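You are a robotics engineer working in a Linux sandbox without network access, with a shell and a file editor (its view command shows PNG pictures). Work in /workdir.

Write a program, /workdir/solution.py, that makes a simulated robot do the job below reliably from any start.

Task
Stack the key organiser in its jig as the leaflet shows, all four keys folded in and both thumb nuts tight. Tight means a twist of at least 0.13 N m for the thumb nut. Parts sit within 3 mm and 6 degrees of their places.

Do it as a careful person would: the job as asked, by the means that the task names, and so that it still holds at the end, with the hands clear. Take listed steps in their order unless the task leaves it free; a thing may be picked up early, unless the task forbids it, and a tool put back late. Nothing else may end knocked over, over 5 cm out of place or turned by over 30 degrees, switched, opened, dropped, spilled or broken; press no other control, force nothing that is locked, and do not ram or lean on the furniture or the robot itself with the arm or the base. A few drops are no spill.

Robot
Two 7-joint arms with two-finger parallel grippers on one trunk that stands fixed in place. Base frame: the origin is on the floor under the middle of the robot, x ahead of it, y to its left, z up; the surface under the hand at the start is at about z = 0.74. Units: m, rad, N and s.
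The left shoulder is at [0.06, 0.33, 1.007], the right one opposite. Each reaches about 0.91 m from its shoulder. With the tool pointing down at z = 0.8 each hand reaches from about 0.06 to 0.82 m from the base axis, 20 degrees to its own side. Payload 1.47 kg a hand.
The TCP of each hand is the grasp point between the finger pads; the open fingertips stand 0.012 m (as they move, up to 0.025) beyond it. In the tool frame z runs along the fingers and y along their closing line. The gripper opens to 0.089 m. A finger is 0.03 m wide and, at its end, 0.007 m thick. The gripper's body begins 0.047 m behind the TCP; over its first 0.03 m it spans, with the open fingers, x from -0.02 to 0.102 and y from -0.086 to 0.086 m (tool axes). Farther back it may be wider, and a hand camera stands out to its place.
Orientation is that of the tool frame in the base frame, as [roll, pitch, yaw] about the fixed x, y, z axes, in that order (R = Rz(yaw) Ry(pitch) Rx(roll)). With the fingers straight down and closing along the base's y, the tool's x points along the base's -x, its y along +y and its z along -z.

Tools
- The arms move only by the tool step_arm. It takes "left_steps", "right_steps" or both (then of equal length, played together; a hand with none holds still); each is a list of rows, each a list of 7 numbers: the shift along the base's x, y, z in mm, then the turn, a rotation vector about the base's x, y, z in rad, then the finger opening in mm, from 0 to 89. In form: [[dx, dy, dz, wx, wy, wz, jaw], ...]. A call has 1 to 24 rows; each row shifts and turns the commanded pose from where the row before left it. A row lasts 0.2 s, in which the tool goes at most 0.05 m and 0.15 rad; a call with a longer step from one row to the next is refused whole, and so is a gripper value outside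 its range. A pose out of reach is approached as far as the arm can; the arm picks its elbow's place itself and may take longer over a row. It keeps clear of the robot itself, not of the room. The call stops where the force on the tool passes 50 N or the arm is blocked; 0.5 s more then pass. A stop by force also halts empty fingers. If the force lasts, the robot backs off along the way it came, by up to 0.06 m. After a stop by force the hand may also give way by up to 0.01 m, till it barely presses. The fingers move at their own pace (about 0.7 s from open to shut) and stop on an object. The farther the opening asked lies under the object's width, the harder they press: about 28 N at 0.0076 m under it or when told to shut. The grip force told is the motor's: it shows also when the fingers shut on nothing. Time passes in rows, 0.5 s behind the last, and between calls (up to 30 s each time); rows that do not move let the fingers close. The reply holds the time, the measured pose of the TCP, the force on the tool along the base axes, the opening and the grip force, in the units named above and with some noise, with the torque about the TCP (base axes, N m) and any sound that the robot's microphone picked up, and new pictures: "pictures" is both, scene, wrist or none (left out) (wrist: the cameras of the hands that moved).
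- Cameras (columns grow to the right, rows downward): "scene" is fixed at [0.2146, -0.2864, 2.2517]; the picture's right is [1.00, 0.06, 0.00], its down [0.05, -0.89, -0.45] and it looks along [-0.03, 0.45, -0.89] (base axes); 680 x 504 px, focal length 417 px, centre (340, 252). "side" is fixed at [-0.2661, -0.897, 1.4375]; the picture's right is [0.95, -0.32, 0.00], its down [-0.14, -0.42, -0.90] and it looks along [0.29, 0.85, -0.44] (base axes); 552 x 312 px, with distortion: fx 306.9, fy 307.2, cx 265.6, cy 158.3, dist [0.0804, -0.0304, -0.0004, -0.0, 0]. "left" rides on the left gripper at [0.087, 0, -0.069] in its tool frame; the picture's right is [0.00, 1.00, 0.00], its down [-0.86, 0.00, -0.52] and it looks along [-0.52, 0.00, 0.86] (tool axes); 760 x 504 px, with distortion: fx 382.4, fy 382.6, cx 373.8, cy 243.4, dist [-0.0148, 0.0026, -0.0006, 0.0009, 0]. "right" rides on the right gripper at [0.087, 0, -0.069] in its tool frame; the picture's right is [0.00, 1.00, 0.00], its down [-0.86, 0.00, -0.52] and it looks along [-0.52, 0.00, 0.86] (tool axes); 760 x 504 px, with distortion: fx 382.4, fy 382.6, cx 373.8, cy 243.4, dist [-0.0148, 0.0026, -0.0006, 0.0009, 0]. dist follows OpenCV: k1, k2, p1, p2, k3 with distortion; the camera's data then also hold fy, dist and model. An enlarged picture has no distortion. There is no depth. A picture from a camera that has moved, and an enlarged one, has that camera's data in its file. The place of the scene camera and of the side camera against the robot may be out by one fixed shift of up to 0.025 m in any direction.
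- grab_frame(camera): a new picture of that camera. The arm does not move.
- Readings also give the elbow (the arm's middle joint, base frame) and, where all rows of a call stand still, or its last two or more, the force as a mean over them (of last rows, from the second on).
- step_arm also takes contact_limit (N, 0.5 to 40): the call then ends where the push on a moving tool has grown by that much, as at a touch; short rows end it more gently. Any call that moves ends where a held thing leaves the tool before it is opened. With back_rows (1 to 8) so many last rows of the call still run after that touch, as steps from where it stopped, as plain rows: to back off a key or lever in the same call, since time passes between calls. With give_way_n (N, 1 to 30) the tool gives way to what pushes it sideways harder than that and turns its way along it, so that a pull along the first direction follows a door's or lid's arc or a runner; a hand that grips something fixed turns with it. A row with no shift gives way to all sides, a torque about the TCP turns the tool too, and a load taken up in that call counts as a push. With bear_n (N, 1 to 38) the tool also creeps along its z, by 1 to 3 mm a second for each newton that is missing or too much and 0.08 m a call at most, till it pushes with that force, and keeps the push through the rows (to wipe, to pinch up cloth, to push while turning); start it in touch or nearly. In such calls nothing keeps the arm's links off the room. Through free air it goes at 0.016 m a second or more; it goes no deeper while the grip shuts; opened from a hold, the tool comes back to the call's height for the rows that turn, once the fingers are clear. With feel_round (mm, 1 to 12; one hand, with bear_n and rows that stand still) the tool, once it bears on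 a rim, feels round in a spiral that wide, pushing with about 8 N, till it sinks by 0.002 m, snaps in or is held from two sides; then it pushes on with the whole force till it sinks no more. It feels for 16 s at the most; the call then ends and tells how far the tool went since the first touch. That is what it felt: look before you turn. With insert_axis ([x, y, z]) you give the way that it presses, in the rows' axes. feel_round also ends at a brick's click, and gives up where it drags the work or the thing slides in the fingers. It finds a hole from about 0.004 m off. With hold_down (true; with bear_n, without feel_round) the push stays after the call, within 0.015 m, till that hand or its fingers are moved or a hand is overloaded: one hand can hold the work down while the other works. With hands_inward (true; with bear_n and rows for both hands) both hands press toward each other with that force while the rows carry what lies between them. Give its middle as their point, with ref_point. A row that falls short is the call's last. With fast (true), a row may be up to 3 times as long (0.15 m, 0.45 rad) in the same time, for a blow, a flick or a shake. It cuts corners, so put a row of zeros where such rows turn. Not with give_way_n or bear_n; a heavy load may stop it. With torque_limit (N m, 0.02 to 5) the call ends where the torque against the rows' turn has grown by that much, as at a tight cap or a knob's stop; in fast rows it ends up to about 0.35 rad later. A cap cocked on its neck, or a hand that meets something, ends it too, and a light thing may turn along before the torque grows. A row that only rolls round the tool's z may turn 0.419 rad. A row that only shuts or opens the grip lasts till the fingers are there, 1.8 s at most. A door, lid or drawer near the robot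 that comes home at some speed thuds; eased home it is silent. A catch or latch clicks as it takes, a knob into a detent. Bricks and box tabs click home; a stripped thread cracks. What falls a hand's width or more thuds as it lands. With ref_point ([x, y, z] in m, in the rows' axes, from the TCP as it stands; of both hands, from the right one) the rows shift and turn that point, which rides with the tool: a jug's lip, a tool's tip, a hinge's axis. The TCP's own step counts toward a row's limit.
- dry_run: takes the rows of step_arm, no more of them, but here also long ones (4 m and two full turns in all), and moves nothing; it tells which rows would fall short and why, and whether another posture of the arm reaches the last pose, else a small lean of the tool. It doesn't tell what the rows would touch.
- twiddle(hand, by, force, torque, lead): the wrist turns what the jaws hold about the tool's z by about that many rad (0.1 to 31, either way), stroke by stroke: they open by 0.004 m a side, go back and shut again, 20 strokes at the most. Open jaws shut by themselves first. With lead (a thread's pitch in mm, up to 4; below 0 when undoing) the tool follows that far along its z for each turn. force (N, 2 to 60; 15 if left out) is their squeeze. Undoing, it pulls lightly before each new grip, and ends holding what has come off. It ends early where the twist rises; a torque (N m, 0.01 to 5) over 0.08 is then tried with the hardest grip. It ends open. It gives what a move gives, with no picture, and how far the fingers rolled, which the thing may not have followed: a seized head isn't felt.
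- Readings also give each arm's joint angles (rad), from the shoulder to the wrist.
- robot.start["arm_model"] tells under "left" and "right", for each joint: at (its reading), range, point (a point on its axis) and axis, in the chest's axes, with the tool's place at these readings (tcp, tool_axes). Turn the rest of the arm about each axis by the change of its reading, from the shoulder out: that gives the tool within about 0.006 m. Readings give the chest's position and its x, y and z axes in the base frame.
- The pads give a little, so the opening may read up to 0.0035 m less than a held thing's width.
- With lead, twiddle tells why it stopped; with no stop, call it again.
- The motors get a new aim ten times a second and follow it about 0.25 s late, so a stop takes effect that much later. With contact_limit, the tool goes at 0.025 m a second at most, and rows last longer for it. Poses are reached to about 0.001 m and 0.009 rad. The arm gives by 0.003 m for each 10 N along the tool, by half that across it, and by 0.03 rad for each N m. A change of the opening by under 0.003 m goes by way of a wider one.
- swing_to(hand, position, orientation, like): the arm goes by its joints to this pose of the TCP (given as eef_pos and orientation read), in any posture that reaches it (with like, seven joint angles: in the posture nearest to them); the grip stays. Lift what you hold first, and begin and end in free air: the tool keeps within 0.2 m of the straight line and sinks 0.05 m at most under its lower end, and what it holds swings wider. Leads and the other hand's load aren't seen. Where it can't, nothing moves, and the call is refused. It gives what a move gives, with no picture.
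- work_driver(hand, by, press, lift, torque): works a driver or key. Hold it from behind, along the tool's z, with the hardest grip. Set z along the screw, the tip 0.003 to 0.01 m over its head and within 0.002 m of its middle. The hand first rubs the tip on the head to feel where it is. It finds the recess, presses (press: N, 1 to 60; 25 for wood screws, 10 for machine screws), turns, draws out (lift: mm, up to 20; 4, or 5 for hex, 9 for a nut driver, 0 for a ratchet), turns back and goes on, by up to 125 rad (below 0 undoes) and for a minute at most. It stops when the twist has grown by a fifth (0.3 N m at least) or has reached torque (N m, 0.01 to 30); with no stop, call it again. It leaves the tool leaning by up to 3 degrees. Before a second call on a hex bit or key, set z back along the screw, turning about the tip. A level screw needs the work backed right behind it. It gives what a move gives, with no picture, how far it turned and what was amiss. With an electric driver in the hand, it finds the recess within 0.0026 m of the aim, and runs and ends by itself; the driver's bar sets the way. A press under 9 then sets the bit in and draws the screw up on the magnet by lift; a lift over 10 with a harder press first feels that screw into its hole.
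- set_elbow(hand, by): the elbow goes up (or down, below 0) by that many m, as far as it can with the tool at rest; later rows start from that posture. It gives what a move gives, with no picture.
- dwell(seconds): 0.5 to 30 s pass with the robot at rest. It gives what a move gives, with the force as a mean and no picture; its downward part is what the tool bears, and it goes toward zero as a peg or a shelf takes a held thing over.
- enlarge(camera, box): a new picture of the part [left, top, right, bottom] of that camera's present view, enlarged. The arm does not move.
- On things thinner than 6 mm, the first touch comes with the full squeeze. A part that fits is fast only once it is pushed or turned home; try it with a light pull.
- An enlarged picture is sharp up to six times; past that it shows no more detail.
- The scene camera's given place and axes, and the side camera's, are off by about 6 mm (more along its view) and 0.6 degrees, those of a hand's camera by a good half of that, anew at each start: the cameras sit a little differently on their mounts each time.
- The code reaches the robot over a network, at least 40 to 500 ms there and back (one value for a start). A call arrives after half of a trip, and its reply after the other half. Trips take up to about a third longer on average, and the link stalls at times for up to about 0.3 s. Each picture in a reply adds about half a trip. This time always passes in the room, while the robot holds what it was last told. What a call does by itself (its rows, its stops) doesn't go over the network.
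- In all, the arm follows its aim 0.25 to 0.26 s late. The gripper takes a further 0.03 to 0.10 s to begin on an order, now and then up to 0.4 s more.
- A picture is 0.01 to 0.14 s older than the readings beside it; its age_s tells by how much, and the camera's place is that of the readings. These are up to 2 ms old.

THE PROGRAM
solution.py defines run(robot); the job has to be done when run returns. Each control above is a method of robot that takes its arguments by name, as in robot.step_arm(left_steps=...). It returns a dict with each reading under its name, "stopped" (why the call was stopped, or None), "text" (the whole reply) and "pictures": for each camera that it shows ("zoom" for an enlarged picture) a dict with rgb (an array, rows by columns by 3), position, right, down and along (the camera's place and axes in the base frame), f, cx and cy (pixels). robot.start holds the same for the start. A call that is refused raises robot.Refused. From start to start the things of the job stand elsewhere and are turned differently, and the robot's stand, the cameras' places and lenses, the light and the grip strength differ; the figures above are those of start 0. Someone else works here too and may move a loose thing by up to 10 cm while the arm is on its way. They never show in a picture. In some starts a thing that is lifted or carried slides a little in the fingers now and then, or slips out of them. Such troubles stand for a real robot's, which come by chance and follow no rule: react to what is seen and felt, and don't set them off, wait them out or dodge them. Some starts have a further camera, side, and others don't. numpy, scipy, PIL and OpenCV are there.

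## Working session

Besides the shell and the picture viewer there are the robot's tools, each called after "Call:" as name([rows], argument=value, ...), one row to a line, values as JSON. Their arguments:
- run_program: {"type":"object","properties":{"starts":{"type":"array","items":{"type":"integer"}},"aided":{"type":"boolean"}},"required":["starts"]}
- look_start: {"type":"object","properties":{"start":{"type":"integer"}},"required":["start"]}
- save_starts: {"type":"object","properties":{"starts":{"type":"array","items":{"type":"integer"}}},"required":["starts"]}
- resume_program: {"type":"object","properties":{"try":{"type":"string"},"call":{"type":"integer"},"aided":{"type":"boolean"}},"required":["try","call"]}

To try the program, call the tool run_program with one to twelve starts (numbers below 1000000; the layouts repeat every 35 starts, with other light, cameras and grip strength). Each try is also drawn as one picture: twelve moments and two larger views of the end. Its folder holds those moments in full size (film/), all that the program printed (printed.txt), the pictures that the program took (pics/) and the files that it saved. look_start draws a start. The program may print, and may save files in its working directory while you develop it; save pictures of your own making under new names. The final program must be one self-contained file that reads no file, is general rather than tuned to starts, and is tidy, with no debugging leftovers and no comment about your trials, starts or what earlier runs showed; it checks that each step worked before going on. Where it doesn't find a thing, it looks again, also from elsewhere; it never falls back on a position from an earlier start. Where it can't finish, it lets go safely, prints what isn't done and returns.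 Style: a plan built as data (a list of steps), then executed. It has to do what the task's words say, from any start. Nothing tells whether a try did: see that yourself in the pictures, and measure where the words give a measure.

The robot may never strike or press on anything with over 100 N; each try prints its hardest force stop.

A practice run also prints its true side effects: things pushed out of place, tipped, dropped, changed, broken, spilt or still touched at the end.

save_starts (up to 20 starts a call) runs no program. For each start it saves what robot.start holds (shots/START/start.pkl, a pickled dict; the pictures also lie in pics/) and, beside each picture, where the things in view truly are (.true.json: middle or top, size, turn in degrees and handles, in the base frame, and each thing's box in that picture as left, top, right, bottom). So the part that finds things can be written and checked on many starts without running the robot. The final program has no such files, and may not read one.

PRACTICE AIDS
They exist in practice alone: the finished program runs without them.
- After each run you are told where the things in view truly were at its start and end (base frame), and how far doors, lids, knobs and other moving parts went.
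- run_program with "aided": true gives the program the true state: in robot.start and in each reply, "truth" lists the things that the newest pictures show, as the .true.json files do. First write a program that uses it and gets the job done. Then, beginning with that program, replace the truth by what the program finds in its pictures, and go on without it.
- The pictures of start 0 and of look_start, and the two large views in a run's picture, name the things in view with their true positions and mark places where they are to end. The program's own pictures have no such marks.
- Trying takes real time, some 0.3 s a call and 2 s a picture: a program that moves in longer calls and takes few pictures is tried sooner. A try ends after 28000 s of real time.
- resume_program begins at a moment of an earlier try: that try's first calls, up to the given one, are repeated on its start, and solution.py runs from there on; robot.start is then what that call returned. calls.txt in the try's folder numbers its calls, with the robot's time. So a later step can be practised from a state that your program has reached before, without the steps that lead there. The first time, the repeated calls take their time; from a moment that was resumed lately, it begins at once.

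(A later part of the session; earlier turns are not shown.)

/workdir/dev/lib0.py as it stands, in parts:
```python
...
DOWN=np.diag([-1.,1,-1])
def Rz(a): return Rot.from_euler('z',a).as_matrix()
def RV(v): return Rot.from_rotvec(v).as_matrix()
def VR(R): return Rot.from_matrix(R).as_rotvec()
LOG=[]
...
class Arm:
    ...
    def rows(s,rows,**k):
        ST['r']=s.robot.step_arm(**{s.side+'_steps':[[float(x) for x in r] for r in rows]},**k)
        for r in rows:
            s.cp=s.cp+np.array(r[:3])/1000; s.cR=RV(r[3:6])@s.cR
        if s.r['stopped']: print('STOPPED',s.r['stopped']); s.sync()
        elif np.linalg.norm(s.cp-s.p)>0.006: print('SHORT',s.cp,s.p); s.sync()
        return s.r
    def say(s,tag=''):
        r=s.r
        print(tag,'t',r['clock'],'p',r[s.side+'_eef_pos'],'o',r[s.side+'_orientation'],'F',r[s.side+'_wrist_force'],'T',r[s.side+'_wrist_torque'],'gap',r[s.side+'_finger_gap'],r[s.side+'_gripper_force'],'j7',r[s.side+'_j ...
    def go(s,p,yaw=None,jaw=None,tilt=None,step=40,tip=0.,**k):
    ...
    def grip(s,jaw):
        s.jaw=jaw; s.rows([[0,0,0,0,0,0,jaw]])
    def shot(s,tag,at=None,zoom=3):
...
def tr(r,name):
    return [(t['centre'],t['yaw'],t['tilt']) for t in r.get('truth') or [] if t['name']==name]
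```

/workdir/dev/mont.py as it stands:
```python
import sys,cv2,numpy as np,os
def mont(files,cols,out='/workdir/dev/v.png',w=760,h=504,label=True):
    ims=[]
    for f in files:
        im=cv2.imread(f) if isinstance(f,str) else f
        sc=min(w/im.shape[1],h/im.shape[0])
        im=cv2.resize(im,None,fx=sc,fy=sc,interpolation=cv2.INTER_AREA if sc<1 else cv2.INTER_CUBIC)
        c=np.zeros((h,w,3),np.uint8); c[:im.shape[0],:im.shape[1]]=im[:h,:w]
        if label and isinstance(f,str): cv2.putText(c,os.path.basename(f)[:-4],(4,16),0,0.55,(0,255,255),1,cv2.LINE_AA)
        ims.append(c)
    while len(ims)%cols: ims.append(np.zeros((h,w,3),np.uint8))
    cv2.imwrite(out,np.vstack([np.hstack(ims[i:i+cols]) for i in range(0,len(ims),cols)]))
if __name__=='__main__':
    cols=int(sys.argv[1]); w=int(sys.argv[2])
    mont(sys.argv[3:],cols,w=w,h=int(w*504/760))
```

View /workdir/dev/v.png

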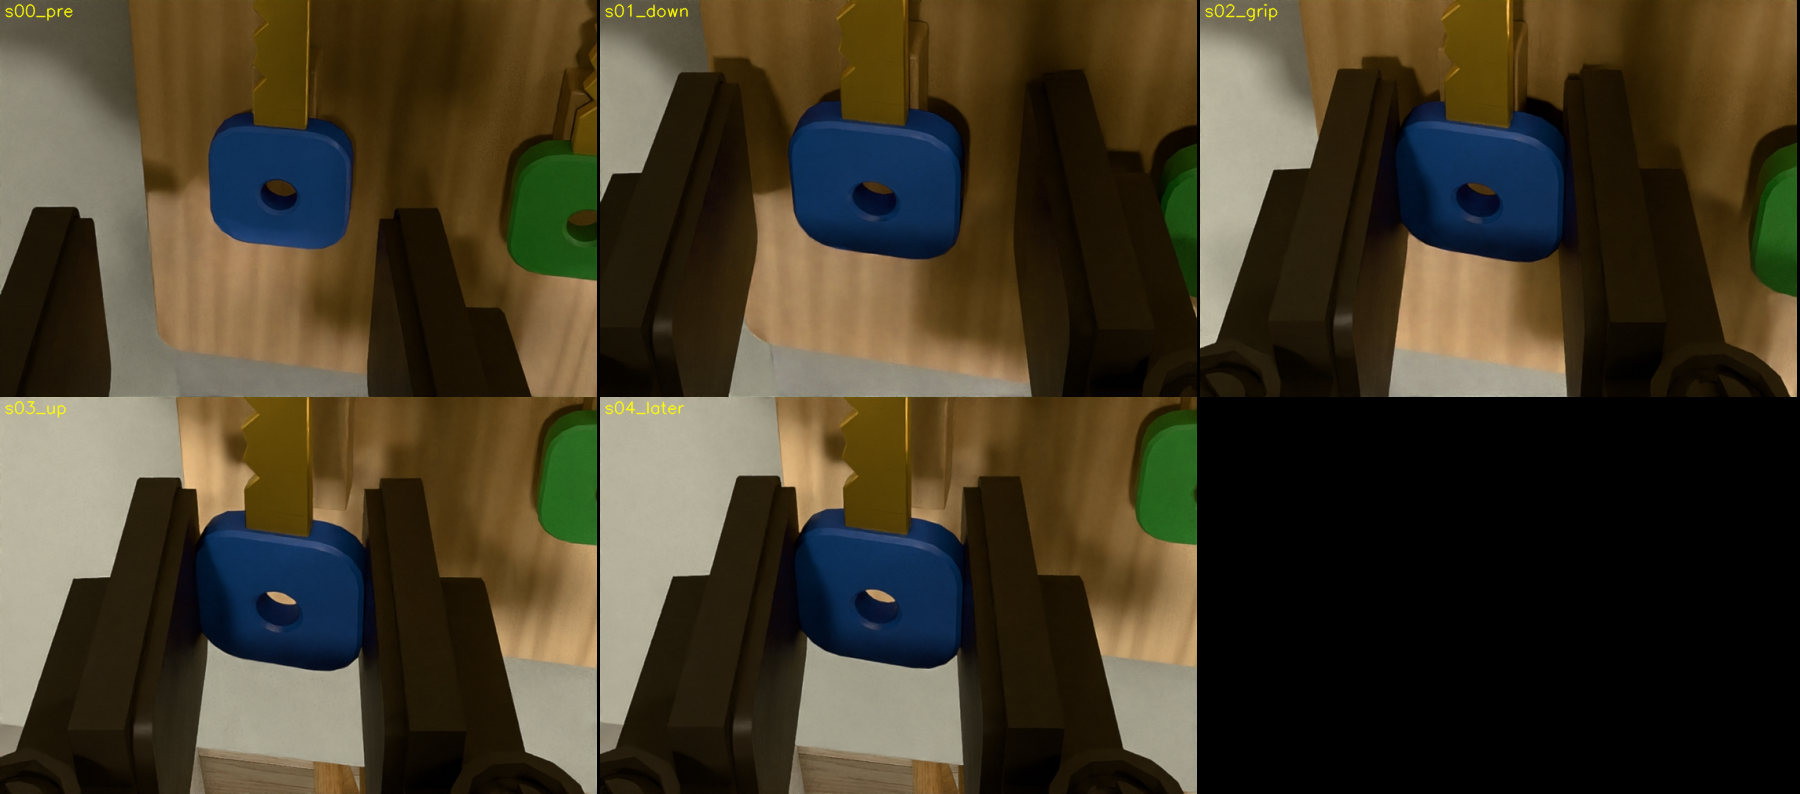

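```bash
cd /workdir
python3 - <<'EOF'
import pickle,numpy as np,cv2
L=pickle.load(open('/workdir/runs/005_start0/log.pkl','rb'))
# rough post spacing from picture s01 (660-wide montage coords)
p=L[1]['pic']; sc=760/660
def ray(p,u,v,z):
    d=p['along']+p['right']*(u-p['cx'])/p['f']+p['down']*(v-p['cy'])/p['f']
    return p['position']+d*(z-p['position'][2])/d[2]
for u,v,z in [(770-660,257,.783),(1184-660,257,.783),(689-660,205,.758),(1270-660,205,.758)]:
    print(ray(p,u*sc,v*sc,z))
print(L[1]['p'],L[1]['R'].T@(p['position']-L[1]['p']))
for l in L: print(l['tag'],np.round(l['R'].T@(l['pic']['position']-l['p']),5),np.round(l['R'].T@l['pic']['along'],4),np.round(l['R'].T@l['pic']['right'],4))
EOF
```

```text
[0.67617301 0.01761617 0.783     ]
[0.67604588 0.10842749 0.783     ]
[ 0.67618448 -0.0091297   0.758     ]
[0.6759821  0.13542789 0.758     ]
[0.6813 0.0657 0.8503] [ 0.08749945  0.0009109  -0.06910055]
jig0 [ 0.0874   0.00111 -0.0691 ] [-0.5164  0.0011  0.8564] [ 1.e-03  1.e+00 -7.e-04]
jig0z [ 0.0875   0.00091 -0.0691 ] [-0.5165  0.0009  0.8563] [ 8.e-04  1.e+00 -6.e-04]
postL [ 0.0876   0.00091 -0.0692 ] [-0.5165  0.0009  0.8563] [ 8.e-04  1.e+00 -6.e-04]
jig90 [ 0.08531  0.00017 -0.06894] [-0.5162  0.0018  0.8565] [ 2.5e-03  1.0e+00 -6.0e-04]
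jig90z [ 0.08531  0.00017 -0.06904] [-0.5162  0.0016  0.8565] [ 2.5e-03  1.0e+00 -4.0e-04]
key90 [ 0.08475  0.00046 -0.06888] [-0.5171  0.0009  0.8559] [ 1.1e-03  1.0e+00 -4.0e-04]
key90z [ 0.08485  0.00046 -0.06888] [-0.5171  0.0009  0.8559] [ 1.1e-03  1.0e+00 -5.0e-04]
key0 [ 0.08709  0.00091 -0.06917] [-0.5171 -0.001   0.8559] [9.0e-04 1.0e+00 1.7e-03]
key0z [ 0.08669  0.00021 -0.06886] [-0.5166 -0.0015  0.8562] [6.0e-04 1.0e+00 2.1e-03]
jaw60 [ 0.0874   0.00147 -0.06907] [-5.164e-01  2.000e-04  8.564e-01] [5.e-04 1.e+00 1.e-04]
jaw40 [ 0.0873   0.00147 -0.06907] [-5.164e-01  2.000e-04  8.564e-01] [5.e-04 1.e+00 1.e-04]
jaw30 [ 0.0873   0.00147 -0.06907] [-5.164e-01  2.000e-04  8.564e-01] [5.e-04 1.e+00 1.e-04]
jaw22 [ 0.0873   0.00147 -0.06907] [-5.164e-01  2.000e-04  8.564e-01] [6.e-04 1.e+00 1.e-04]
jaw18 [ 0.0873   0.00147 -0.06907] [-5.164e-01  2.000e-04  8.564e-01] [5.e-04 1.e+00 1.e-04]
jaw0 [ 0.0873   0.00147 -0.06907] [-5.164e-01  2.000e-04  8.564e-01] [5.e-04 1.e+00 1.e-04]
```

```bash
cd /workdir && cat dev/lib0.py > solution.py; cat >> solution.py <<'EOF'
def look(A,target,yaw,dist,tilt=None,zoom=2.0,tag='cal'):
    Rt=Rz(yaw)@DOWN
    if tilt is not None: Rt=Rt@RV(tilt)
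    cam=np.array(target)-Rt@np.array([-0.45,0,0.893])*dist
    p=cam-Rt@[0.087,0,-0.069]
    A.go(p,yaw,tilt=tilt,jaw=89)
    A.rows([[0,0,0,0,0,0,89]]*2)
    A.shot(tag+A.side[0],target,zoom)
    l=LOG[-1]; pic=l['pic']
    Rc=np.array([pic['right'],pic['down'],pic['along']]).T
    M=np.array([[0,1,0],[-0.85627,0,-0.51653],[-0.51653,0,0.85627]]).T
    Rh=Rc@M.T
    print(A.side,round(np.degrees(yaw)),np.round(A.p,3),'cam-tcp',np.round((pic['position']-Rh@[0.087,0,-0.069]-A.p)*1000,2),np.round(VR(Rh@A.R.T)*1000,1),'cmd err',np.round((A.p-A.cp)*1000,1))
def run(robot):
    R=Arm(robot,'right'); L=Arm(robot,'left')
    R.go([0.35,-0.40,1.05])
    J=np.array([0.68,0.065,0.76]); d=np.radians
    L.go([0.55,0.1,0.95])
    for yaw,dist,tl in [(0,.2,None),(0,.28,None),(0,.2,[0,-0.3,0]),(45,.2,None),(90,.2,None),(90,.27,None),(90,.2,[0.25,0,0]),(135,.22,None),(180,.24,None),(225,.22,None),(270,.2,None),(270,.27,None),(270,.2,[-0.25,0,0]),(300,.2,None)]:
        look(L,J,d(yaw),dist,tl,zoom=2 if yaw in (0,180) else 1.6)
    L.go([0.55,0.1,0.95],d(200)); L.go([0.4,0.4,1.0],d(90))
    R.go([0.5,-0.1,0.95])
    for yaw,dist,tl in [(0,.2,[0,0.2,0]),(0,.28,[0,0.1,0]),(-45,.2,[-0.15,0.15,0]),(-90,.22,[-0.3,0,0]),(-90,.27,[-0.3,0.1,0]),(-270,.2,[0.15,0.1,0]),(-270,.27,[0.15,0,0]),(-315,.2,[0.1,0.1,0])]:
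        if yaw==-270 and R.yaw>-2: R.go([0.5,-0.1,0.98],d(-270))
        look(R,J,d(yaw),dist,tl,zoom=2 if yaw in (0,180) else 1.6)
EOF
```

```text
(no output)
```

Call:
run_program(starts=[0], aided=true)

```text
start 0: the program ran to its end; ended at 80 s after 72 calls; force stops 0; side effects: none; picture: runs/007_start0/film.png
truly, at the start (base frame, m): red key middle [0.579, 0.259, 0.758], turned -93.0 degrees; blue key middle [0.671, 0.255, 0.758], turned -93.0 degrees; yellow key middle [0.533, 0.261, 0.758], turned -93.0 degrees; green key middle [0.625, 0.257, 0.758], turned -93.0 degrees; white spacer middle [0.677, -0.113, 0.757], turned -93.0 degrees; white spacer middle [0.673, -0.173, 0.757], turned -93.0 degrees; orange top bar middle [0.731, -0.146, 0.758], turned -93.0 degrees; thumb nut middle [0.735, 0.059, 0.745], turned -5.0 degrees; thumb nut middle [0.605, 0.034, 0.745], turned -11.0 degrees; ribbed beech board middle [0.665, -0.143, 0.748], turned -93.0 degrees; camera middle [0.605, -0.355, 0.781], turned -90.0 degrees; bottom bar middle [0.68, 0.065, 0.768], turned -90.0 degrees; ribbed beech board middle [0.602, 0.258, 0.748], turned -93.0 degrees; microphone middle [0.77, -0.285, 0.82], turned -90.0 degrees
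truly, at the end (base frame, m): red key middle [0.579, 0.259, 0.758], turned -93.0 degrees; blue key middle [0.671, 0.255, 0.758], turned -93.0 degrees; yellow key middle [0.533, 0.261, 0.758], turned -93.0 degrees; green key middle [0.625, 0.257, 0.758], turned -93.0 degrees; white spacer middle [0.677, -0.113, 0.757], turned -93.0 degrees; white spacer middle [0.673, -0.173, 0.757], turned -93.0 degrees; orange top bar middle [0.731, -0.146, 0.758], turned -93.0 degrees; thumb nut middle [0.735, 0.059, 0.745], turned -5.0 degrees; thumb nut middle [0.605, 0.034, 0.745], turned -11.0 degrees; bottom bar middle [0.68, 0.065, 0.768], turned -90.0 degrees; leaflet middle [0.891, 0.068, 0.873], turned -89.0 degrees; ribbed beech board middle [0.665, -0.143, 0.748], turned -93.0 degrees; ribbed beech board middle [0.602, 0.258, 0.748], turned -93.0 degrees; microphone middle [0.77, -0.285, 0.82], turned -90.0 degrees; camera middle [0.605, -0.355, 0.781], turned -90.0 degrees
left 0 [0.678 0.065 0.87 ] cam-tcp [ 0.    1.6  -0.29] [ 0.5 -0.1  0.6] cmd err [ 1.2 -0.1  0.9]
left 0 [0.643 0.065 0.944] cam-tcp [-0.58  1.54  0.03] [ 0.4 -0.3  1.2] cmd err [ 1.7 -0.3  2.5]
left 0 [0.644 0.065 0.867] cam-tcp [-0.19  1.71  0.15] [ 0.4 -0.6  1.2] cmd err [-0.5  0.1  2.9]
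left 45 [0.678 0.062 0.87 ] cam-tcp [-0.47  1.6   0.1 ] [ 0.3 -1.   2. ] cmd err [ 0.4 -1.2  0.5]
left 90 [0.68  0.063 0.87 ] cam-tcp [-0.7   1.61  0.29] [0.7 0.1 1.4] cmd err [0.4 1.4 0.1]
left 90 [0.681 0.033 0.932] cam-tcp [-0.59  1.62 -0.19] [ 0.9 -0.1  1.5] cmd err [ 0.8  2.2 -0.1]
left 90 [0.653 0.062 0.867] cam-tcp [-0.91  1.79  0.14] [-0.4  0.7  1.8] cmd err [0.3 0.2 1. ]
left 135 [0.688 0.057 0.886] cam-tcp [-1.03  1.42 -0.  ] [-0.8  0.8  2.3] cmd err [-0.6  0.4 -1. ]
left 180 [0.701 0.066 0.905] cam-tcp [-1.14  1.37 -0.03] [0.3 1.9 2.3] cmd err [0.2 0.8 0.1]
left 225 [0.688 0.074 0.887] cam-tcp [-0.84  1.01  0.3 ] [-1.2  1.5  1.8] cmd err [-0.6  0.7 -0.4]
left 270 [0.68  0.068 0.869] cam-tcp [-0.54  1.2   0.01] [-1.3  0.1  1.6] cmd err [-0.3  0.1 -0.4]
left 270 [0.678 0.099 0.932] cam-tcp [-0.25  1.22  0.38] [-1.7  1.   2. ] cmd err [-2.1 -0.1  0.4]
left 270 [0.651 0.068 0.866] cam-tcp [-0.84  1.49 -0.03] [-1.2  1.   1.9] cmd err [-2.2  0.3  0. ]
left 300 [0.678 0.069 0.869] cam-tcp [-0.13  1.12  0.22] [-1.3  0.4  0.9] cmd err [-0.9  1.6 -0.9]
SHORT [0.69883396 0.065      0.8680113 ] [0.6433 0.0165 0.8926]
right 0 [0.643 0.017 0.893] cam-tcp [0.68 0.79 0.6 ] [0.2 0.8 1.8] cmd err [0.1 0.1 0.1]
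SHORT [0.65926868 0.065      0.94402906] [0.6432 0.0176 0.8942]
right 0 [0.643 0.018 0.894] cam-tcp [0.62 0.73 0.23] [-0.9  1.   1.8] cmd err [ 0.  -0.1 -0.2]
right -45 [0.678 0.044 0.863] cam-tcp [0.71 0.24 0.4 ] [-1.9  0.2  1.9] cmd err [ 0.  -0.1 -4.7]
right -90 [0.641 0.076 0.878] cam-tcp [0.22 0.44 0.31] [-1.8 -0.3  1. ] cmd err [-1.5 -1.1 -4.1]
right -90 [0.629 0.081 0.923] cam-tcp [0.35 0.38 0.5 ] [-0.4  0.7  1.9] cmd err [ 0.1 -1.3 -4.4]
right -270 [0.66  0.075 0.866] cam-tcp [0.08 1.08 0.14] [0.7 1.1 0.8] cmd err [-3.6  2.2 -2.4]
SHORT [0.6542802  0.0305     0.93017739] [0.6566 0.0312 0.9222]
right -270 [0.657 0.031 0.922] cam-tcp [0.15 0.95 0.39] [ 1.7 -0.2  1.3] cmd err [ 0.3 -0.2 -0.2]
SHORT [0.67787868 0.07834802 0.86880483] [0.6648 0.0538 0.8994]
right -315 [0.665 0.054 0.899] cam-tcp [0.1  1.41 0.36] [0.9 0.1 1.7] cmd err [ 0.   0.1 -0.7]
```

```bash
cd /workdir; d=$(ls -d runs/* | tail -1); echo $d; cd $d; python3 ../../dev/mont.py 5 400 s*.png
```

```text
runs/007_start0
```

View /workdir/dev/v.png

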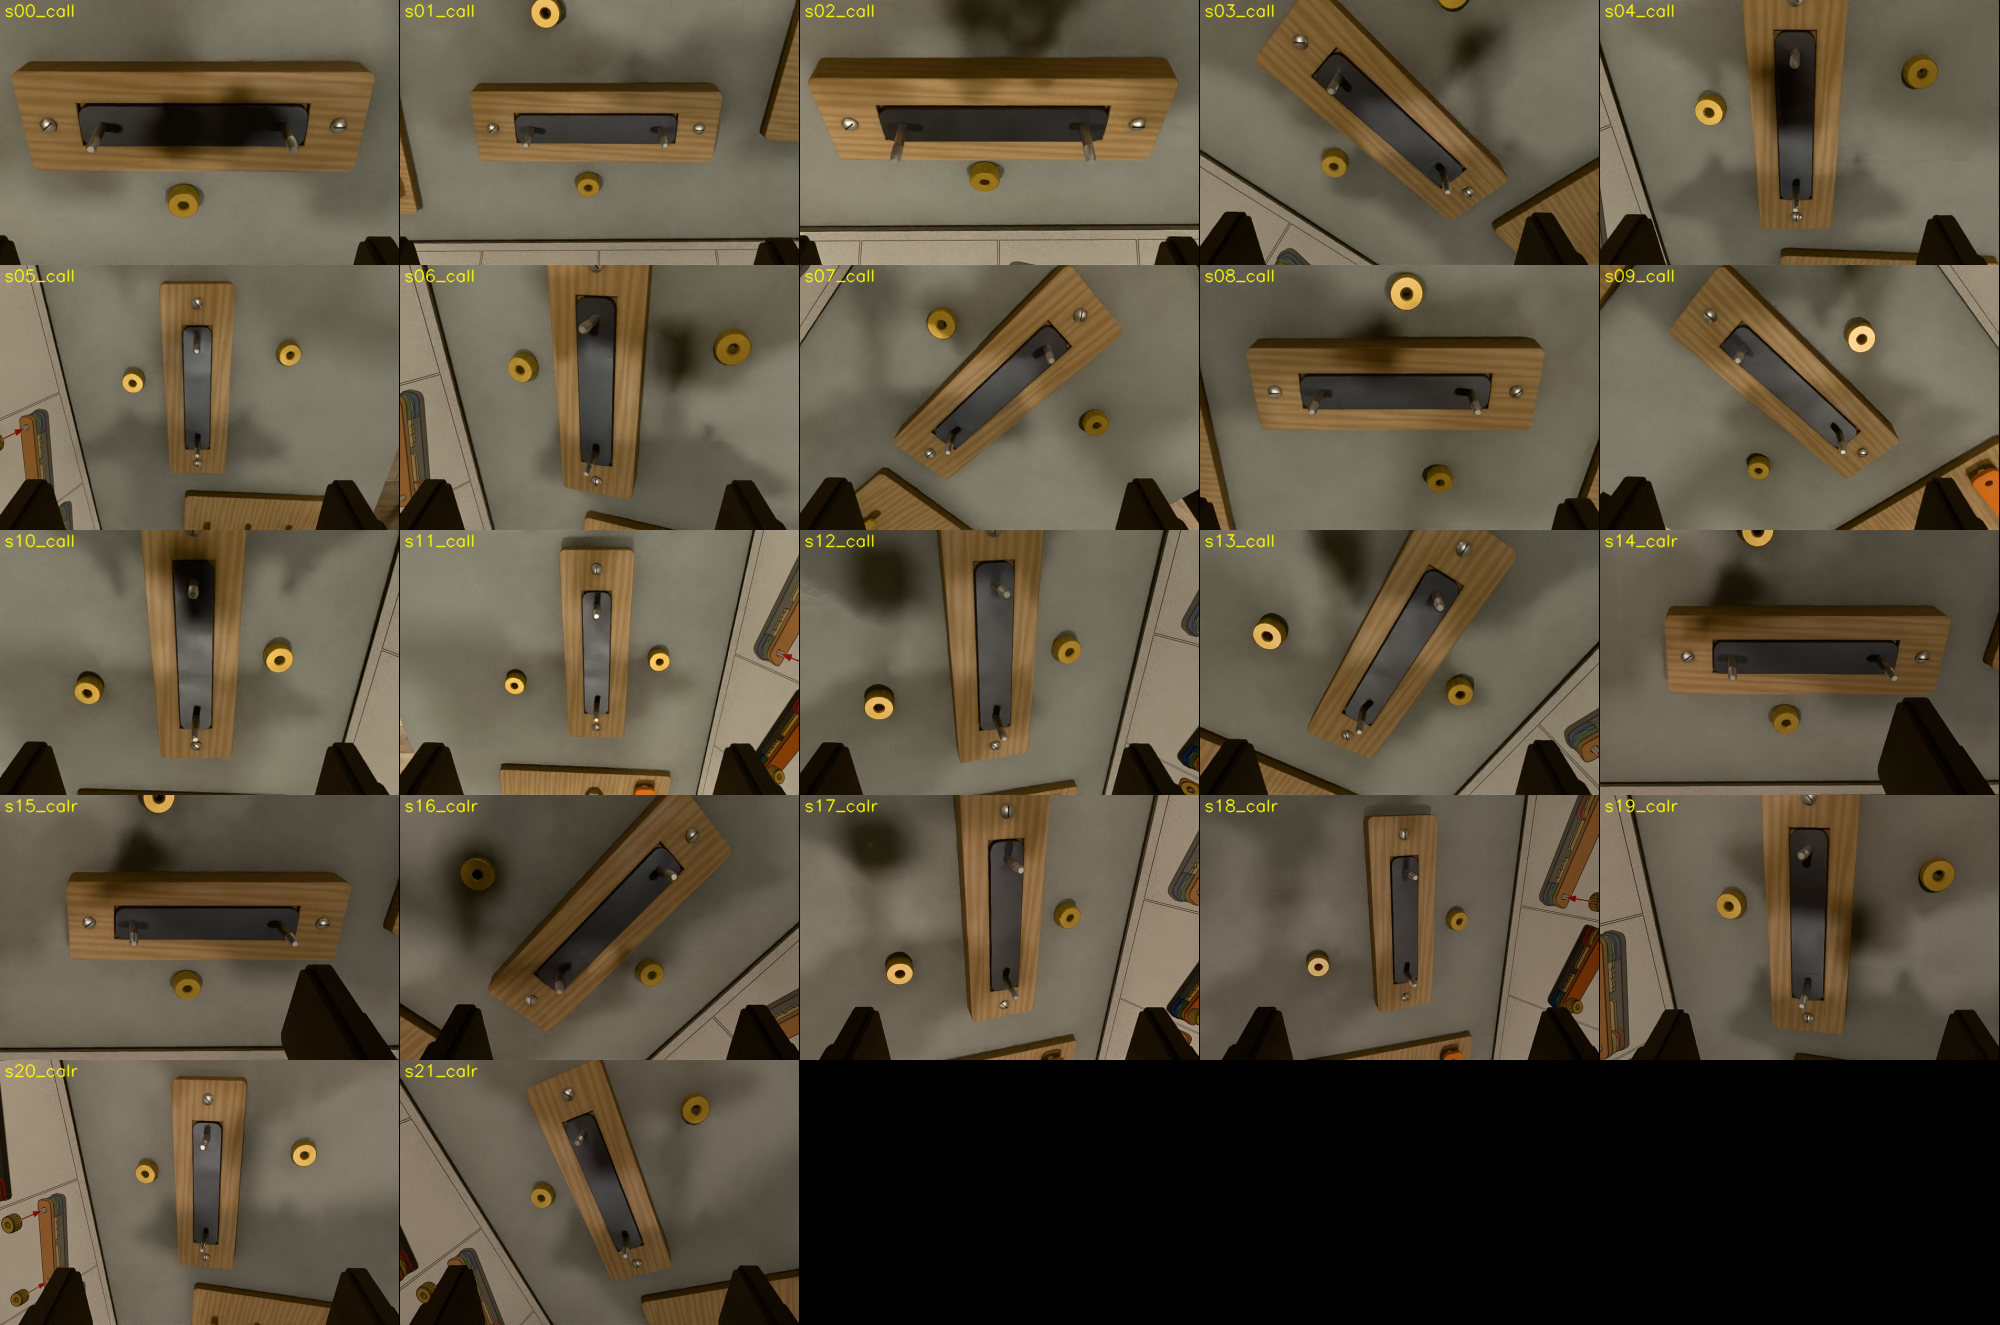

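```bash
cd /workdir && cat > dev/fit0.py <<'EOF'
import numpy as np, cv2, pickle
from scipy.spatial.transform import Rotation as Rot
from scipy.optimize import least_squares
from scipy.ndimage import gaussian_filter1d
np.set_printoptions(suppress=True,linewidth=200,precision=3)
def RV(v): return Rot.from_rotvec(v).as_matrix()
def VR(R): return Rot.from_matrix(R).as_rotvec()
def Rz(a): return RV([0,0,a])
M=np.array([[0,1,0],[-0.85627,0,-0.51653],[-0.51653,0,0.85627]]).T
C0=np.array([87.,0,-69])
class View:
    def __init__(s,pic,R=None,p=None):
        s.rgb=pic['rgb']; s.f=pic['f']; s.c=np.array([pic['cx'],pic['cy']])-0.5
        s.R0=Rot.from_matrix(np.array([pic['right'],pic['down'],pic['along']]).T).as_matrix() if R is None else R
        s.p0=np.array(pic['position'])*1000 if p is None else p
        s.mount(np.zeros(7))
    def mount(s,m):
        s.R=s.R0@RV(np.array(m[3:6])/1000); s.p=s.p0+s.R0@m[:3]; s.fs=s.f*(1+m[6]/1000)
    def project(s,P):
        q=(P-s.p)@s.R
        return s.c+s.fs*q[...,:2]/q[...,2:]
def rrect(l,w,r,n=5):
    a=np.linspace(0,np.pi/2,n)
    return np.vstack([np.c_[sx*(l/2-r)+r*np.cos(a+k*np.pi/2),sy*(w/2-r)+r*np.sin(a+k*np.pi/2)] for k,(sx,sy) in enumerate([(1,1),(-1,1),(-1,-1),(1,-1)])])
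def ring(o,z): return np.c_[o,np.full(len(o),z)]
def sil(view,P,step):
    "returns (i,j,t) samples along silhouette and normals"
    uv=view.project(P)
    h=cv2.convexHull(uv.astype('f4'),returnPoints=False).ravel()
    i,j=h,np.roll(h,-1)
    L=np.linalg.norm(P[j]-P[i],axis=1); cum=np.r_[0,np.cumsum(L)]
    s=np.arange(step/2,cum[-1],step); k=np.searchsorted(cum,s)-1
    t=(s-cum[k])/L[k]; d=uv[j[k]]-uv[i[k]]; n=np.c_[d[:,1],-d[:,0]]; n/=np.linalg.norm(n,axis=1)[:,None]
    if np.sum(n*(uv[i[k]]-uv.mean(0)))<0: n=-n
    return i[k],j[k],t[:,None],n
def edges(feat,uv,n,rng,sig=1.0):
    s=np.arange(-rng-3,rng+3.01,0.5)
    g=(uv[:,None]+s[None,:,None]*n[:,None]).astype('f4')
    pr=cv2.remap(feat,g[...,0],g[...,1],cv2.INTER_LINEAR,borderMode=cv2.BORDER_CONSTANT,borderValue=float('nan'))
    ok=np.isfinite(pr).all(1); pr=np.nan_to_num(pr)
    d=-gaussian_filter1d(pr,2*sig,axis=1,order=1)
    w=np.exp(-0.5*(s/rng)**2)*(abs(s)<=rng)
    k=np.clip(np.argmax(d*w,1),1,len(s)-2); r=np.arange(len(k))
    a,b,c=d[r,k-1],d[r,k],d[r,k+1]
    off=s[k]+0.5*np.clip(0.5*(a-c)/np.minimum(a-2*b+c,-1e-6),-1,1)
    return uv+off[:,None]*n,b*ok
EOF
cat > dev/ba.py <<'EOF'
from fit0 import *
import sys
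LOG=pickle.load(open(sys.argv[1]+'/log.pkl','rb'))
def model(g):
    L,W,r,zj,pl,pw,zb,bl,bw=g[:9]
    block=np.vstack([ring(rrect(L,W,r),740),ring(rrect(L,W,r),zj-0.8),ring(rrect(L-1.6,W-1.6,r-.8),zj)])
    dark=np.vstack([ring(rrect(pl,pw,0.01,2),zj),ring(rrect(bl,bw,6),zb)])
    return block,dark
def run(side,use):
    V=[]
    for l in LOG:
        if l['side']!=side or not l['tag'].startswith('cal'): continue
        v=View(l['pic']) if use=='cam' else View(l['pic'],l['R']@M,l['p']*1000+l['R']@C0)
        im=v.rgb.astype('f4'); v.feat=im[...,0]-im[...,2]; V.append(v)
    x=np.r_[0,0,0,0,0,0,0, 680,65,0, 170,56,5,757,113,23,758,112,22]
    x[:2]=(2.5,-3) if side=='left' else (0,0)
    x0=x.copy()
    sg=np.r_[5,5,5,10,10,10,float(sys.argv[2]),50,50,1, 20,20,3,3,2,2,3,.01,.01]
    def world(x):
        R=Rz(-np.pi/2+x[9]); return [P@R.T+[x[7],x[8],0] for P in model(x[10:])]
    for rng in (25,15,8,5,3,2):
        obs=[]; W=world(x)
        for v in V:
            v.mount(x[:7])
            for k,(P,sgn) in enumerate(zip(W,(1,-1))):
                i,j,t,n=sil(v,P,2.5)
                uv=v.project(P[i]*(1-t)+P[j]*t)
                e,s=edges(v.feat*sgn,uv,n,rng)
                ok=s>1.5
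                obs.append((v,k,i[ok],j[ok],t[ok],n[ok],e[ok]))
        def res(x,split=False):
            W=world(x); out=[]
            for v in V: v.mount(x[:7])
            for v,k,i,j,t,n,e in obs:
                P=W[k]; out.append(np.sum((v.project(P[i]*(1-t)+P[j]*t)-e)*n,1))
            return out if split else np.r_[np.concatenate(out),(x-x0)/sg]
        x=least_squares(res,x,loss='cauchy',f_scale=rng/4,x_scale=sg.clip(max=3)).x
    r=res(x,True)
    print(side,use,'mount',x[:7],'jig',x[7:10],'geom',x[10:],'med',np.median(abs(np.concatenate(r))))
    print('   per view',np.array([np.median(abs(np.r_[r[2*i],r[2*i+1]])) for i in range(len(V))]))
    return V,world(x),obs
for side in('left','right'):
  for use in('tcp','cam'):
    V,W,obs=run(side,use)
    if side=='left':
        ims=[]
        for v in (V[0],V[3],V[4],V[8]):
            im=cv2.resize(v.rgb[...,::-1],None,fx=2,fy=2,interpolation=cv2.INTER_CUBIC)
            for P in W:
                i,j,t,n=sil(v,P,2.5)
                for u in v.project(P[i]*(1-t)+P[j]*t): cv2.circle(im,(int(2*u[0]+1),int(2*u[1]+1)),1,(0,255,0),-1)
            for y in(20,110):
                u=v.project(np.array([680.,y,783])); cv2.circle(im,(int(2*u[0]+1),int(2*u[1]+1)),2,(0,0,255),-1)
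            ims.append(im)
        from mont import mont; mont(ims,2,w=1000,h=663)
EOF
cd dev && python3 ba.py ../runs/007_start0 0.01; python3 ba.py ../runs/007_start0 10
```

```text
left tcp mount [ 3.702  3.941  4.275  8.271 -4.145  4.657 -0.   ] jig [680.004  65.041  -0.007] geom [169.783  53.836   4.22  757.337 112.601  22.933 758.357 112.     22.001] med 0.27889419201339183
   per view [0.61  0.22  0.248 0.162 0.339 0.282 0.158 0.37  0.326 0.213 0.256 0.275 0.319 0.349]
left cam mount [ 3.725  2.4    4.376  5.185 -4.03  -1.612 -0.   ] jig [679.307  66.465   0.001] geom [170.033  54.033   4.57  756.581 113.106  22.956 757.889 111.999  22.001] med 0.3624131114718696
   per view [0.323 0.517 0.567 0.199 0.235 0.353 0.156 0.275 0.343 0.327 0.324 0.489 0.461 0.491]
right tcp mount [-3.323  2.674 -1.433  3.884 -5.068 -2.045 -0.   ] jig [680.075  64.916   0.   ] geom [169.837  54.07    4.536 756.8   112.871  23.04  758.203 111.999  22.001] med 0.2289072095601085
   per view [0.221 0.196 0.224 0.168 0.152 0.258 0.403 0.346]
right cam mount [-3.762  1.98  -2.162  3.04  -4.127  0.083 -0.   ] jig [680.201  65.671   0.   ] geom [170.34   54.107   4.368 757.134 113.206  23.058 758.6   112.     22.   ] med 0.22704877040918028
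   per view [0.301 0.338 0.248 0.176 0.204 0.22  0.186 0.208]
left tcp mount [ 3.697  3.934  4.656  8.123 -4.133  4.748 -2.879] jig [680.001  65.045  -0.007] geom [169.959  53.89    4.23  757.358 112.671  22.953 758.396 112.     22.   ] med 0.2793948746034711
   per view [0.6   0.208 0.285 0.156 0.334 0.278 0.165 0.381 0.328 0.219 0.244 0.272 0.332 0.309]
left cam mount [ 3.718  2.393  4.762  5.197 -3.997 -1.69  -1.67 ] jig [679.31   66.459   0.001] geom [170.041  54.027   4.6   756.567 113.008  22.952 757.882 112.     22.001] med 0.3653654545180699
   per view [0.315 0.537 0.581 0.222 0.248 0.346 0.161 0.276 0.361 0.321 0.325 0.488 0.432 0.485]
right tcp mount [ -3.244   2.906   1.386   4.98   -5.528  -2.273 -14.736] jig [680.047  65.023   0.001] geom [170.304  54.177   4.474 756.885 112.916  23.059 758.368 112.     22.   ] med 0.23562313843492594
   per view [0.283 0.235 0.169 0.163 0.147 0.302 0.359 0.308]
right cam mount [-3.68   2.05  -0.907  3.508 -4.557  0.466 -5.92 ] jig [680.206  65.67   -0.   ] geom [170.471  54.154   4.361 757.079 113.207  23.066 758.586 112.     22.   ] med 0.21905807029404573
   per view [0.331 0.356 0.234 0.16  0.182 0.221 0.167 0.188]
```

View /workdir/dev/v.png

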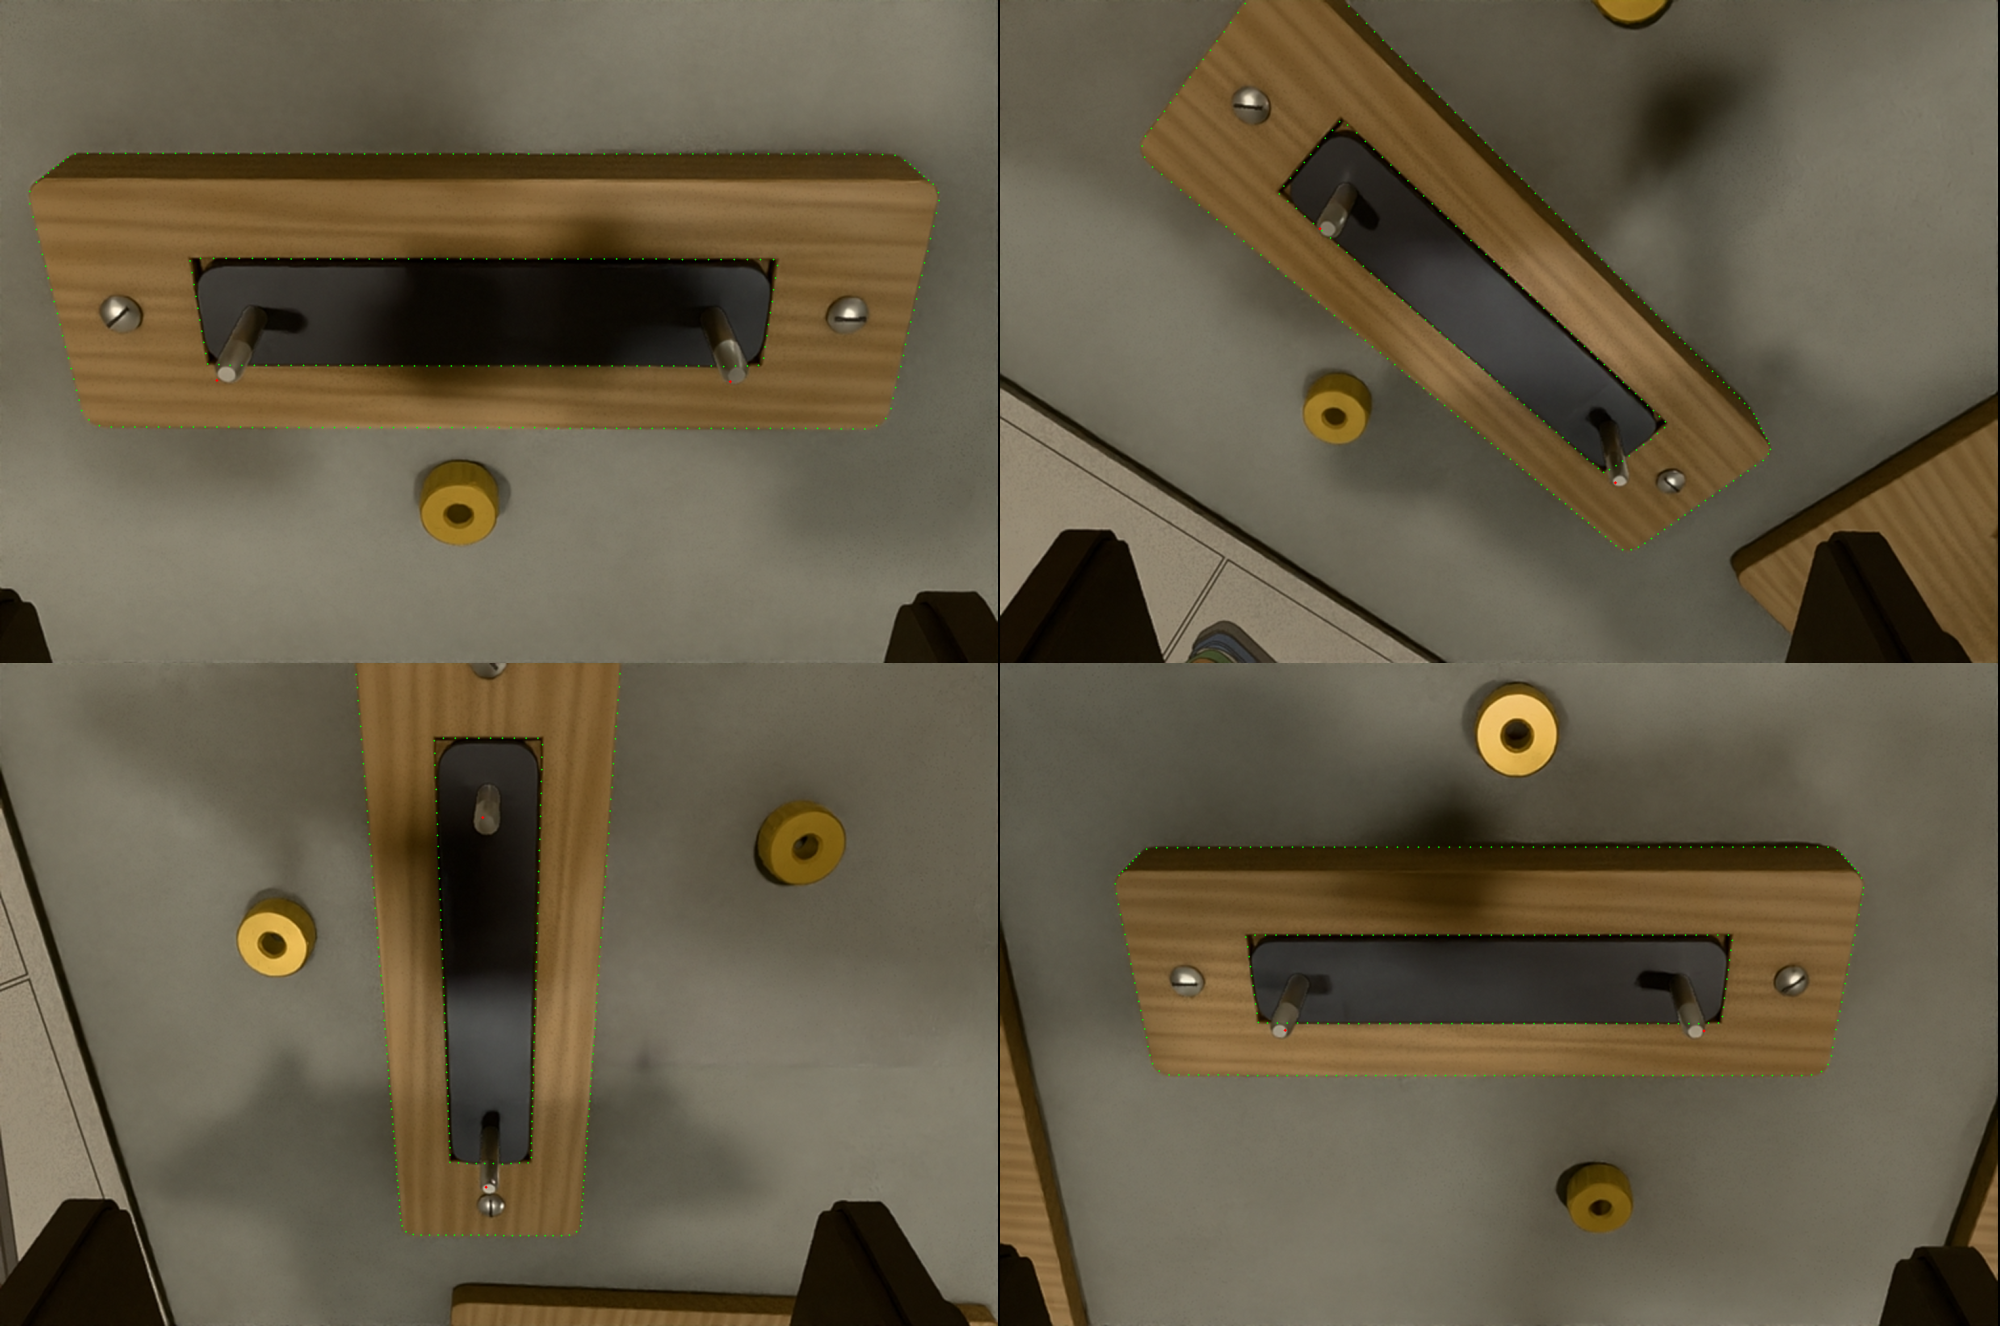

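```bash
cd /workdir
cat dev/lib0.py > solution.py; cat >> solution.py <<'EOF'
d=np.radians
def fine(A,p,yaw,tilt,tol=0.4,n=8):
    Rt=Rz(yaw)@DOWN@RV(tilt); p=np.array(p)-Rt[:,2]*0.0247
    for i in range(n):
        e=(p-A.p)*1000
        if np.hypot(*e[:2])<tol and abs(e[2])<0.5: break
        A.rows([[*(e*0.7),*(0.5*VR(Rt@A.R.T)),A.jaw],[0,0,0,0,0,0,A.jaw]])
    print('   fine',i,np.round((A.p-p)*1000,2))
def tip(A): return A.p+A.R[:,2]*0.0247
def down(A,mm,lim=6,step=1.0):
    n=int(np.ceil(mm/step)); A.rows([[0,0,-mm/n,0,0,0,A.jaw]]*n,contact_limit=lim)
def move(A,name,src,yaw0,dst,yaw1,tilt,depth,seat,H=0.03,wide=32,nut=False):
    "src,dst: grip point xy; src z = bottom of part"
    src=np.array(src); dst=np.array(dst)
    A.go(src+[0,0,0.08],yaw0,tilt=tilt,tip=0.0247,jaw=wide)
    A.go(src+[0,0,H],yaw0,tilt=tilt,tip=0.0247); A.rows([[0,0,0,0,0,0,A.jaw]]); A.shot('pre_'+name[:3],src,3 if 'bar' not in name else 1.3)
    g=src+[0,0,-depth]
    A.go(g+[0,0,0.001],yaw0,tilt=tilt,tip=0.0247,step=5,contact_limit=5); fine(A,g,yaw0,tilt)
    A.grip(0); A.say('grip '+name); off=A.R.T@(src-A.p)
    A.go(src+[0,0,0.07],yaw0,tilt=tilt,tip=0.0247,step=15)
    A.go(dst+[0,0,0.07],yaw1,tilt=tilt,tip=0.0247)
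    h=np.array([dst[0],dst[1],0.785-depth])
    A.go(h+[0,0,0.01],yaw1,tilt=tilt,tip=0.0247); A.go(h,yaw1,tilt=tilt,tip=0.0247,step=5); fine(A,h,yaw1,tilt)
    print(tr(A.shot('held_'+name[:3],h,3 if 'bar' not in name else 1.3),name),np.round(tip(A),4))
    down(A,(0.785-seat)*1000+2); A.say('down'); print('  bottom at',np.round(tip(A)+[0,0,depth],4))
    print(tr(A.shot('down_'+name[:3],dst,3 if 'bar' not in name else 1.3),name))
    if nut: return
    A.grip(wide); A.go(dst+[0,0,0.05],yaw1,tilt=tilt,tip=0.0247,step=10); A.rows([[0,0,0,0,0,0,A.jaw]])
    print('  after',tr(A.shot('after_'+name[:3],dst,3 if 'bar' not in name else 1.3),name))
    A.go(dst+[0,0,0.09],yaw1,tilt=tilt,tip=0.0247)
def run(robot):
    R=Arm(robot,'right'); L=Arm(robot,'left')
    R.go([0.40,-0.35,1.0],d(-45))
    u=np.array([np.sin(d(3)),np.cos(d(3)),0]); v=np.array([u[1],-u[0],0])
    c=np.array([0.602,0.258,0.756])
    key=lambda i:c+v*0.046*(i-1.5)+u*0.015
    PL=np.array([0.68,0.11,0.758]); PR=np.array([0.68,0.02,0.758]); Z=[0,0,0]
    move(L,'red key',key(1),d(87),PL,d(90),Z,0.0005,0.758)
    move(L,'blue key',key(3),d(87),PR,d(270),[d(-8),0,0],0.0,0.758)
    L.go([0.45,0.35,0.95],d(90))
    move(R,'white spacer',[0.673,-0.173,0.756],d(-90),PR,d(-60),[d(-8),0,0],0.0,0.7626)
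    move(R,'white spacer',[0.6765,-0.113,0.756],d(-10),PL,d(10),[d(-5),d(-13),0],0.0,0.7626)
    R.go([0.45,-0.35,0.95],d(-90))
    move(L,'yellow key',key(0),d(87),PL,d(90),Z,0.0005,0.7656)
    move(L,'green key',key(2),d(87),PR,d(270),[0,d(-10),0],0.0,0.7656)
    L.go([0.45,0.35,0.95],d(90))
    move(R,'orange top bar',np.array([0.731,-0.146,0.756])-u*0.02,d(-93),[0.68,0.045,0.758],d(-90),[d(-8),d(5),0],0.0,0.7702)
    R.go([0.45,-0.35,0.95],d(-90))
    move(L,'thumb nut',[0.605,0.034,0.740],d(90),PL,d(90),Z,-0.003,0.776,nut=True)
EOF
```

```text
(no output)
```

Call:
run_program(starts=[0], aided=true)

```text
start 0: the program crashed; ended at 25 s after 22 calls; force stops 0; side effects: key red is still touched; picture: runs/008_start0/film.png
truly, at the start (base frame, m): red key middle [0.579, 0.259, 0.758], turned -93.0 degrees; blue key middle [0.671, 0.255, 0.758], turned -93.0 degrees; yellow key middle [0.533, 0.261, 0.758], turned -93.0 degrees; green key middle [0.625, 0.257, 0.758], turned -93.0 degrees; white spacer middle [0.677, -0.113, 0.757], turned -93.0 degrees; white spacer middle [0.673, -0.173, 0.757], turned -93.0 degrees; orange top bar middle [0.731, -0.146, 0.758], turned -93.0 degrees; thumb nut middle [0.735, 0.059, 0.745], turned -5.0 degrees; thumb nut middle [0.605, 0.034, 0.745], turned -11.0 degrees; ribbed beech board middle [0.665, -0.143, 0.748], turned -93.0 degrees; camera middle [0.605, -0.355, 0.781], turned -90.0 degrees; bottom bar middle [0.68, 0.065, 0.768], turned -90.0 degrees; ribbed beech board middle [0.602, 0.258, 0.748], turned -93.0 degrees; microphone middle [0.77, -0.285, 0.82], turned -90.0 degrees
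truly, at the end (base frame, m): red key middle [0.68, 0.094, 0.787], turned -91.0 degrees; blue key middle [0.671, 0.255, 0.758], turned -93.0 degrees; yellow key middle [0.533, 0.261, 0.758], turned -93.0 degrees; green key middle [0.625, 0.257, 0.758], turned -93.0 degrees; white spacer middle [0.677, -0.113, 0.757], turned -93.0 degrees; white spacer middle [0.673, -0.173, 0.757], turned -93.0 degrees; orange top bar middle [0.731, -0.146, 0.758], turned -93.0 degrees; thumb nut middle [0.735, 0.059, 0.745], turned -5.0 degrees; thumb nut middle [0.605, 0.034, 0.745], turned -11.0 degrees; bottom bar middle [0.68, 0.065, 0.768], turned -90.0 degrees; ribbed beech board middle [0.602, 0.258, 0.748], turned -93.0 degrees; leaflet middle [0.891, 0.068, 0.873], turned -89.0 degrees; ribbed beech board middle [0.665, -0.143, 0.748], turned -93.0 degrees; camera middle [0.605, -0.355, 0.781], turned -90.0 degrees; microphone middle [0.77, -0.285, 0.82], turned -90.0 degrees; blue plug middle [0.72, -0.452, 0.746], turned 0.0 degrees
   fine 7 [ 0.18  1.02 -0.3 ]
grip red key t 17.7 p [0.5802, 0.2746, 0.7807] o [-3.136, 0.004, -1.623] F [0.2, -0.3, 0.1] T [0.01, 0.02, 0.0] gap 0.0221 28.0 j7 -1.676
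   fine 1 [-0.2 -0.1 -0.2]
[([0.68, 0.094, 0.787], -91.0, 0)] [0.6798 0.1099 0.7843]
Traceback (most recent call last):
  File "solution.py", line 108, in run
    move(L,'red key',key(1),d(87),PL,d(90),Z,0.0005,0.758)
    ~~~~^^^^^^^^^^^^^^^^^^^^^^^^^^^^^^^^^^^^^^^^^^^^^^^^^^
  File "solution.py", line 95, in move
    down(A,(0.785-seat)*1000+2); A.say('down'); print('  bottom at',np.round(tip(A)+[0,0,depth],4))
    ~~~~^^^^^^^^^^^^^^^^^^^^^^^
  File "solution.py", line 81, in down
    n=int(np.ceil(mm/step)); A.rows([[0,0,-mm/n,0,0,0,A.jaw]]*n,contact_limit=lim)
                             ~~~~~~^^^^^^^^^^^^^^^^^^^^^^^^^^^^^^^^^^^^^^^^^^^^^^^
  File "solution.py", line 24, in rows
    ST['r']=s.robot.step_arm(**{s.side+'_steps':[[float(x) for x in r] for r in rows]},**k)
            ~~~~~~~~~~~~~~~~^^^^^^^^^^^^^^^^^^^^^^^^^^^^^^^^^^^^^^^^^^^^^^^^^^^^^^^^^^^^^^^
Refused: the rows must be a list of 1 to 24 entries
```

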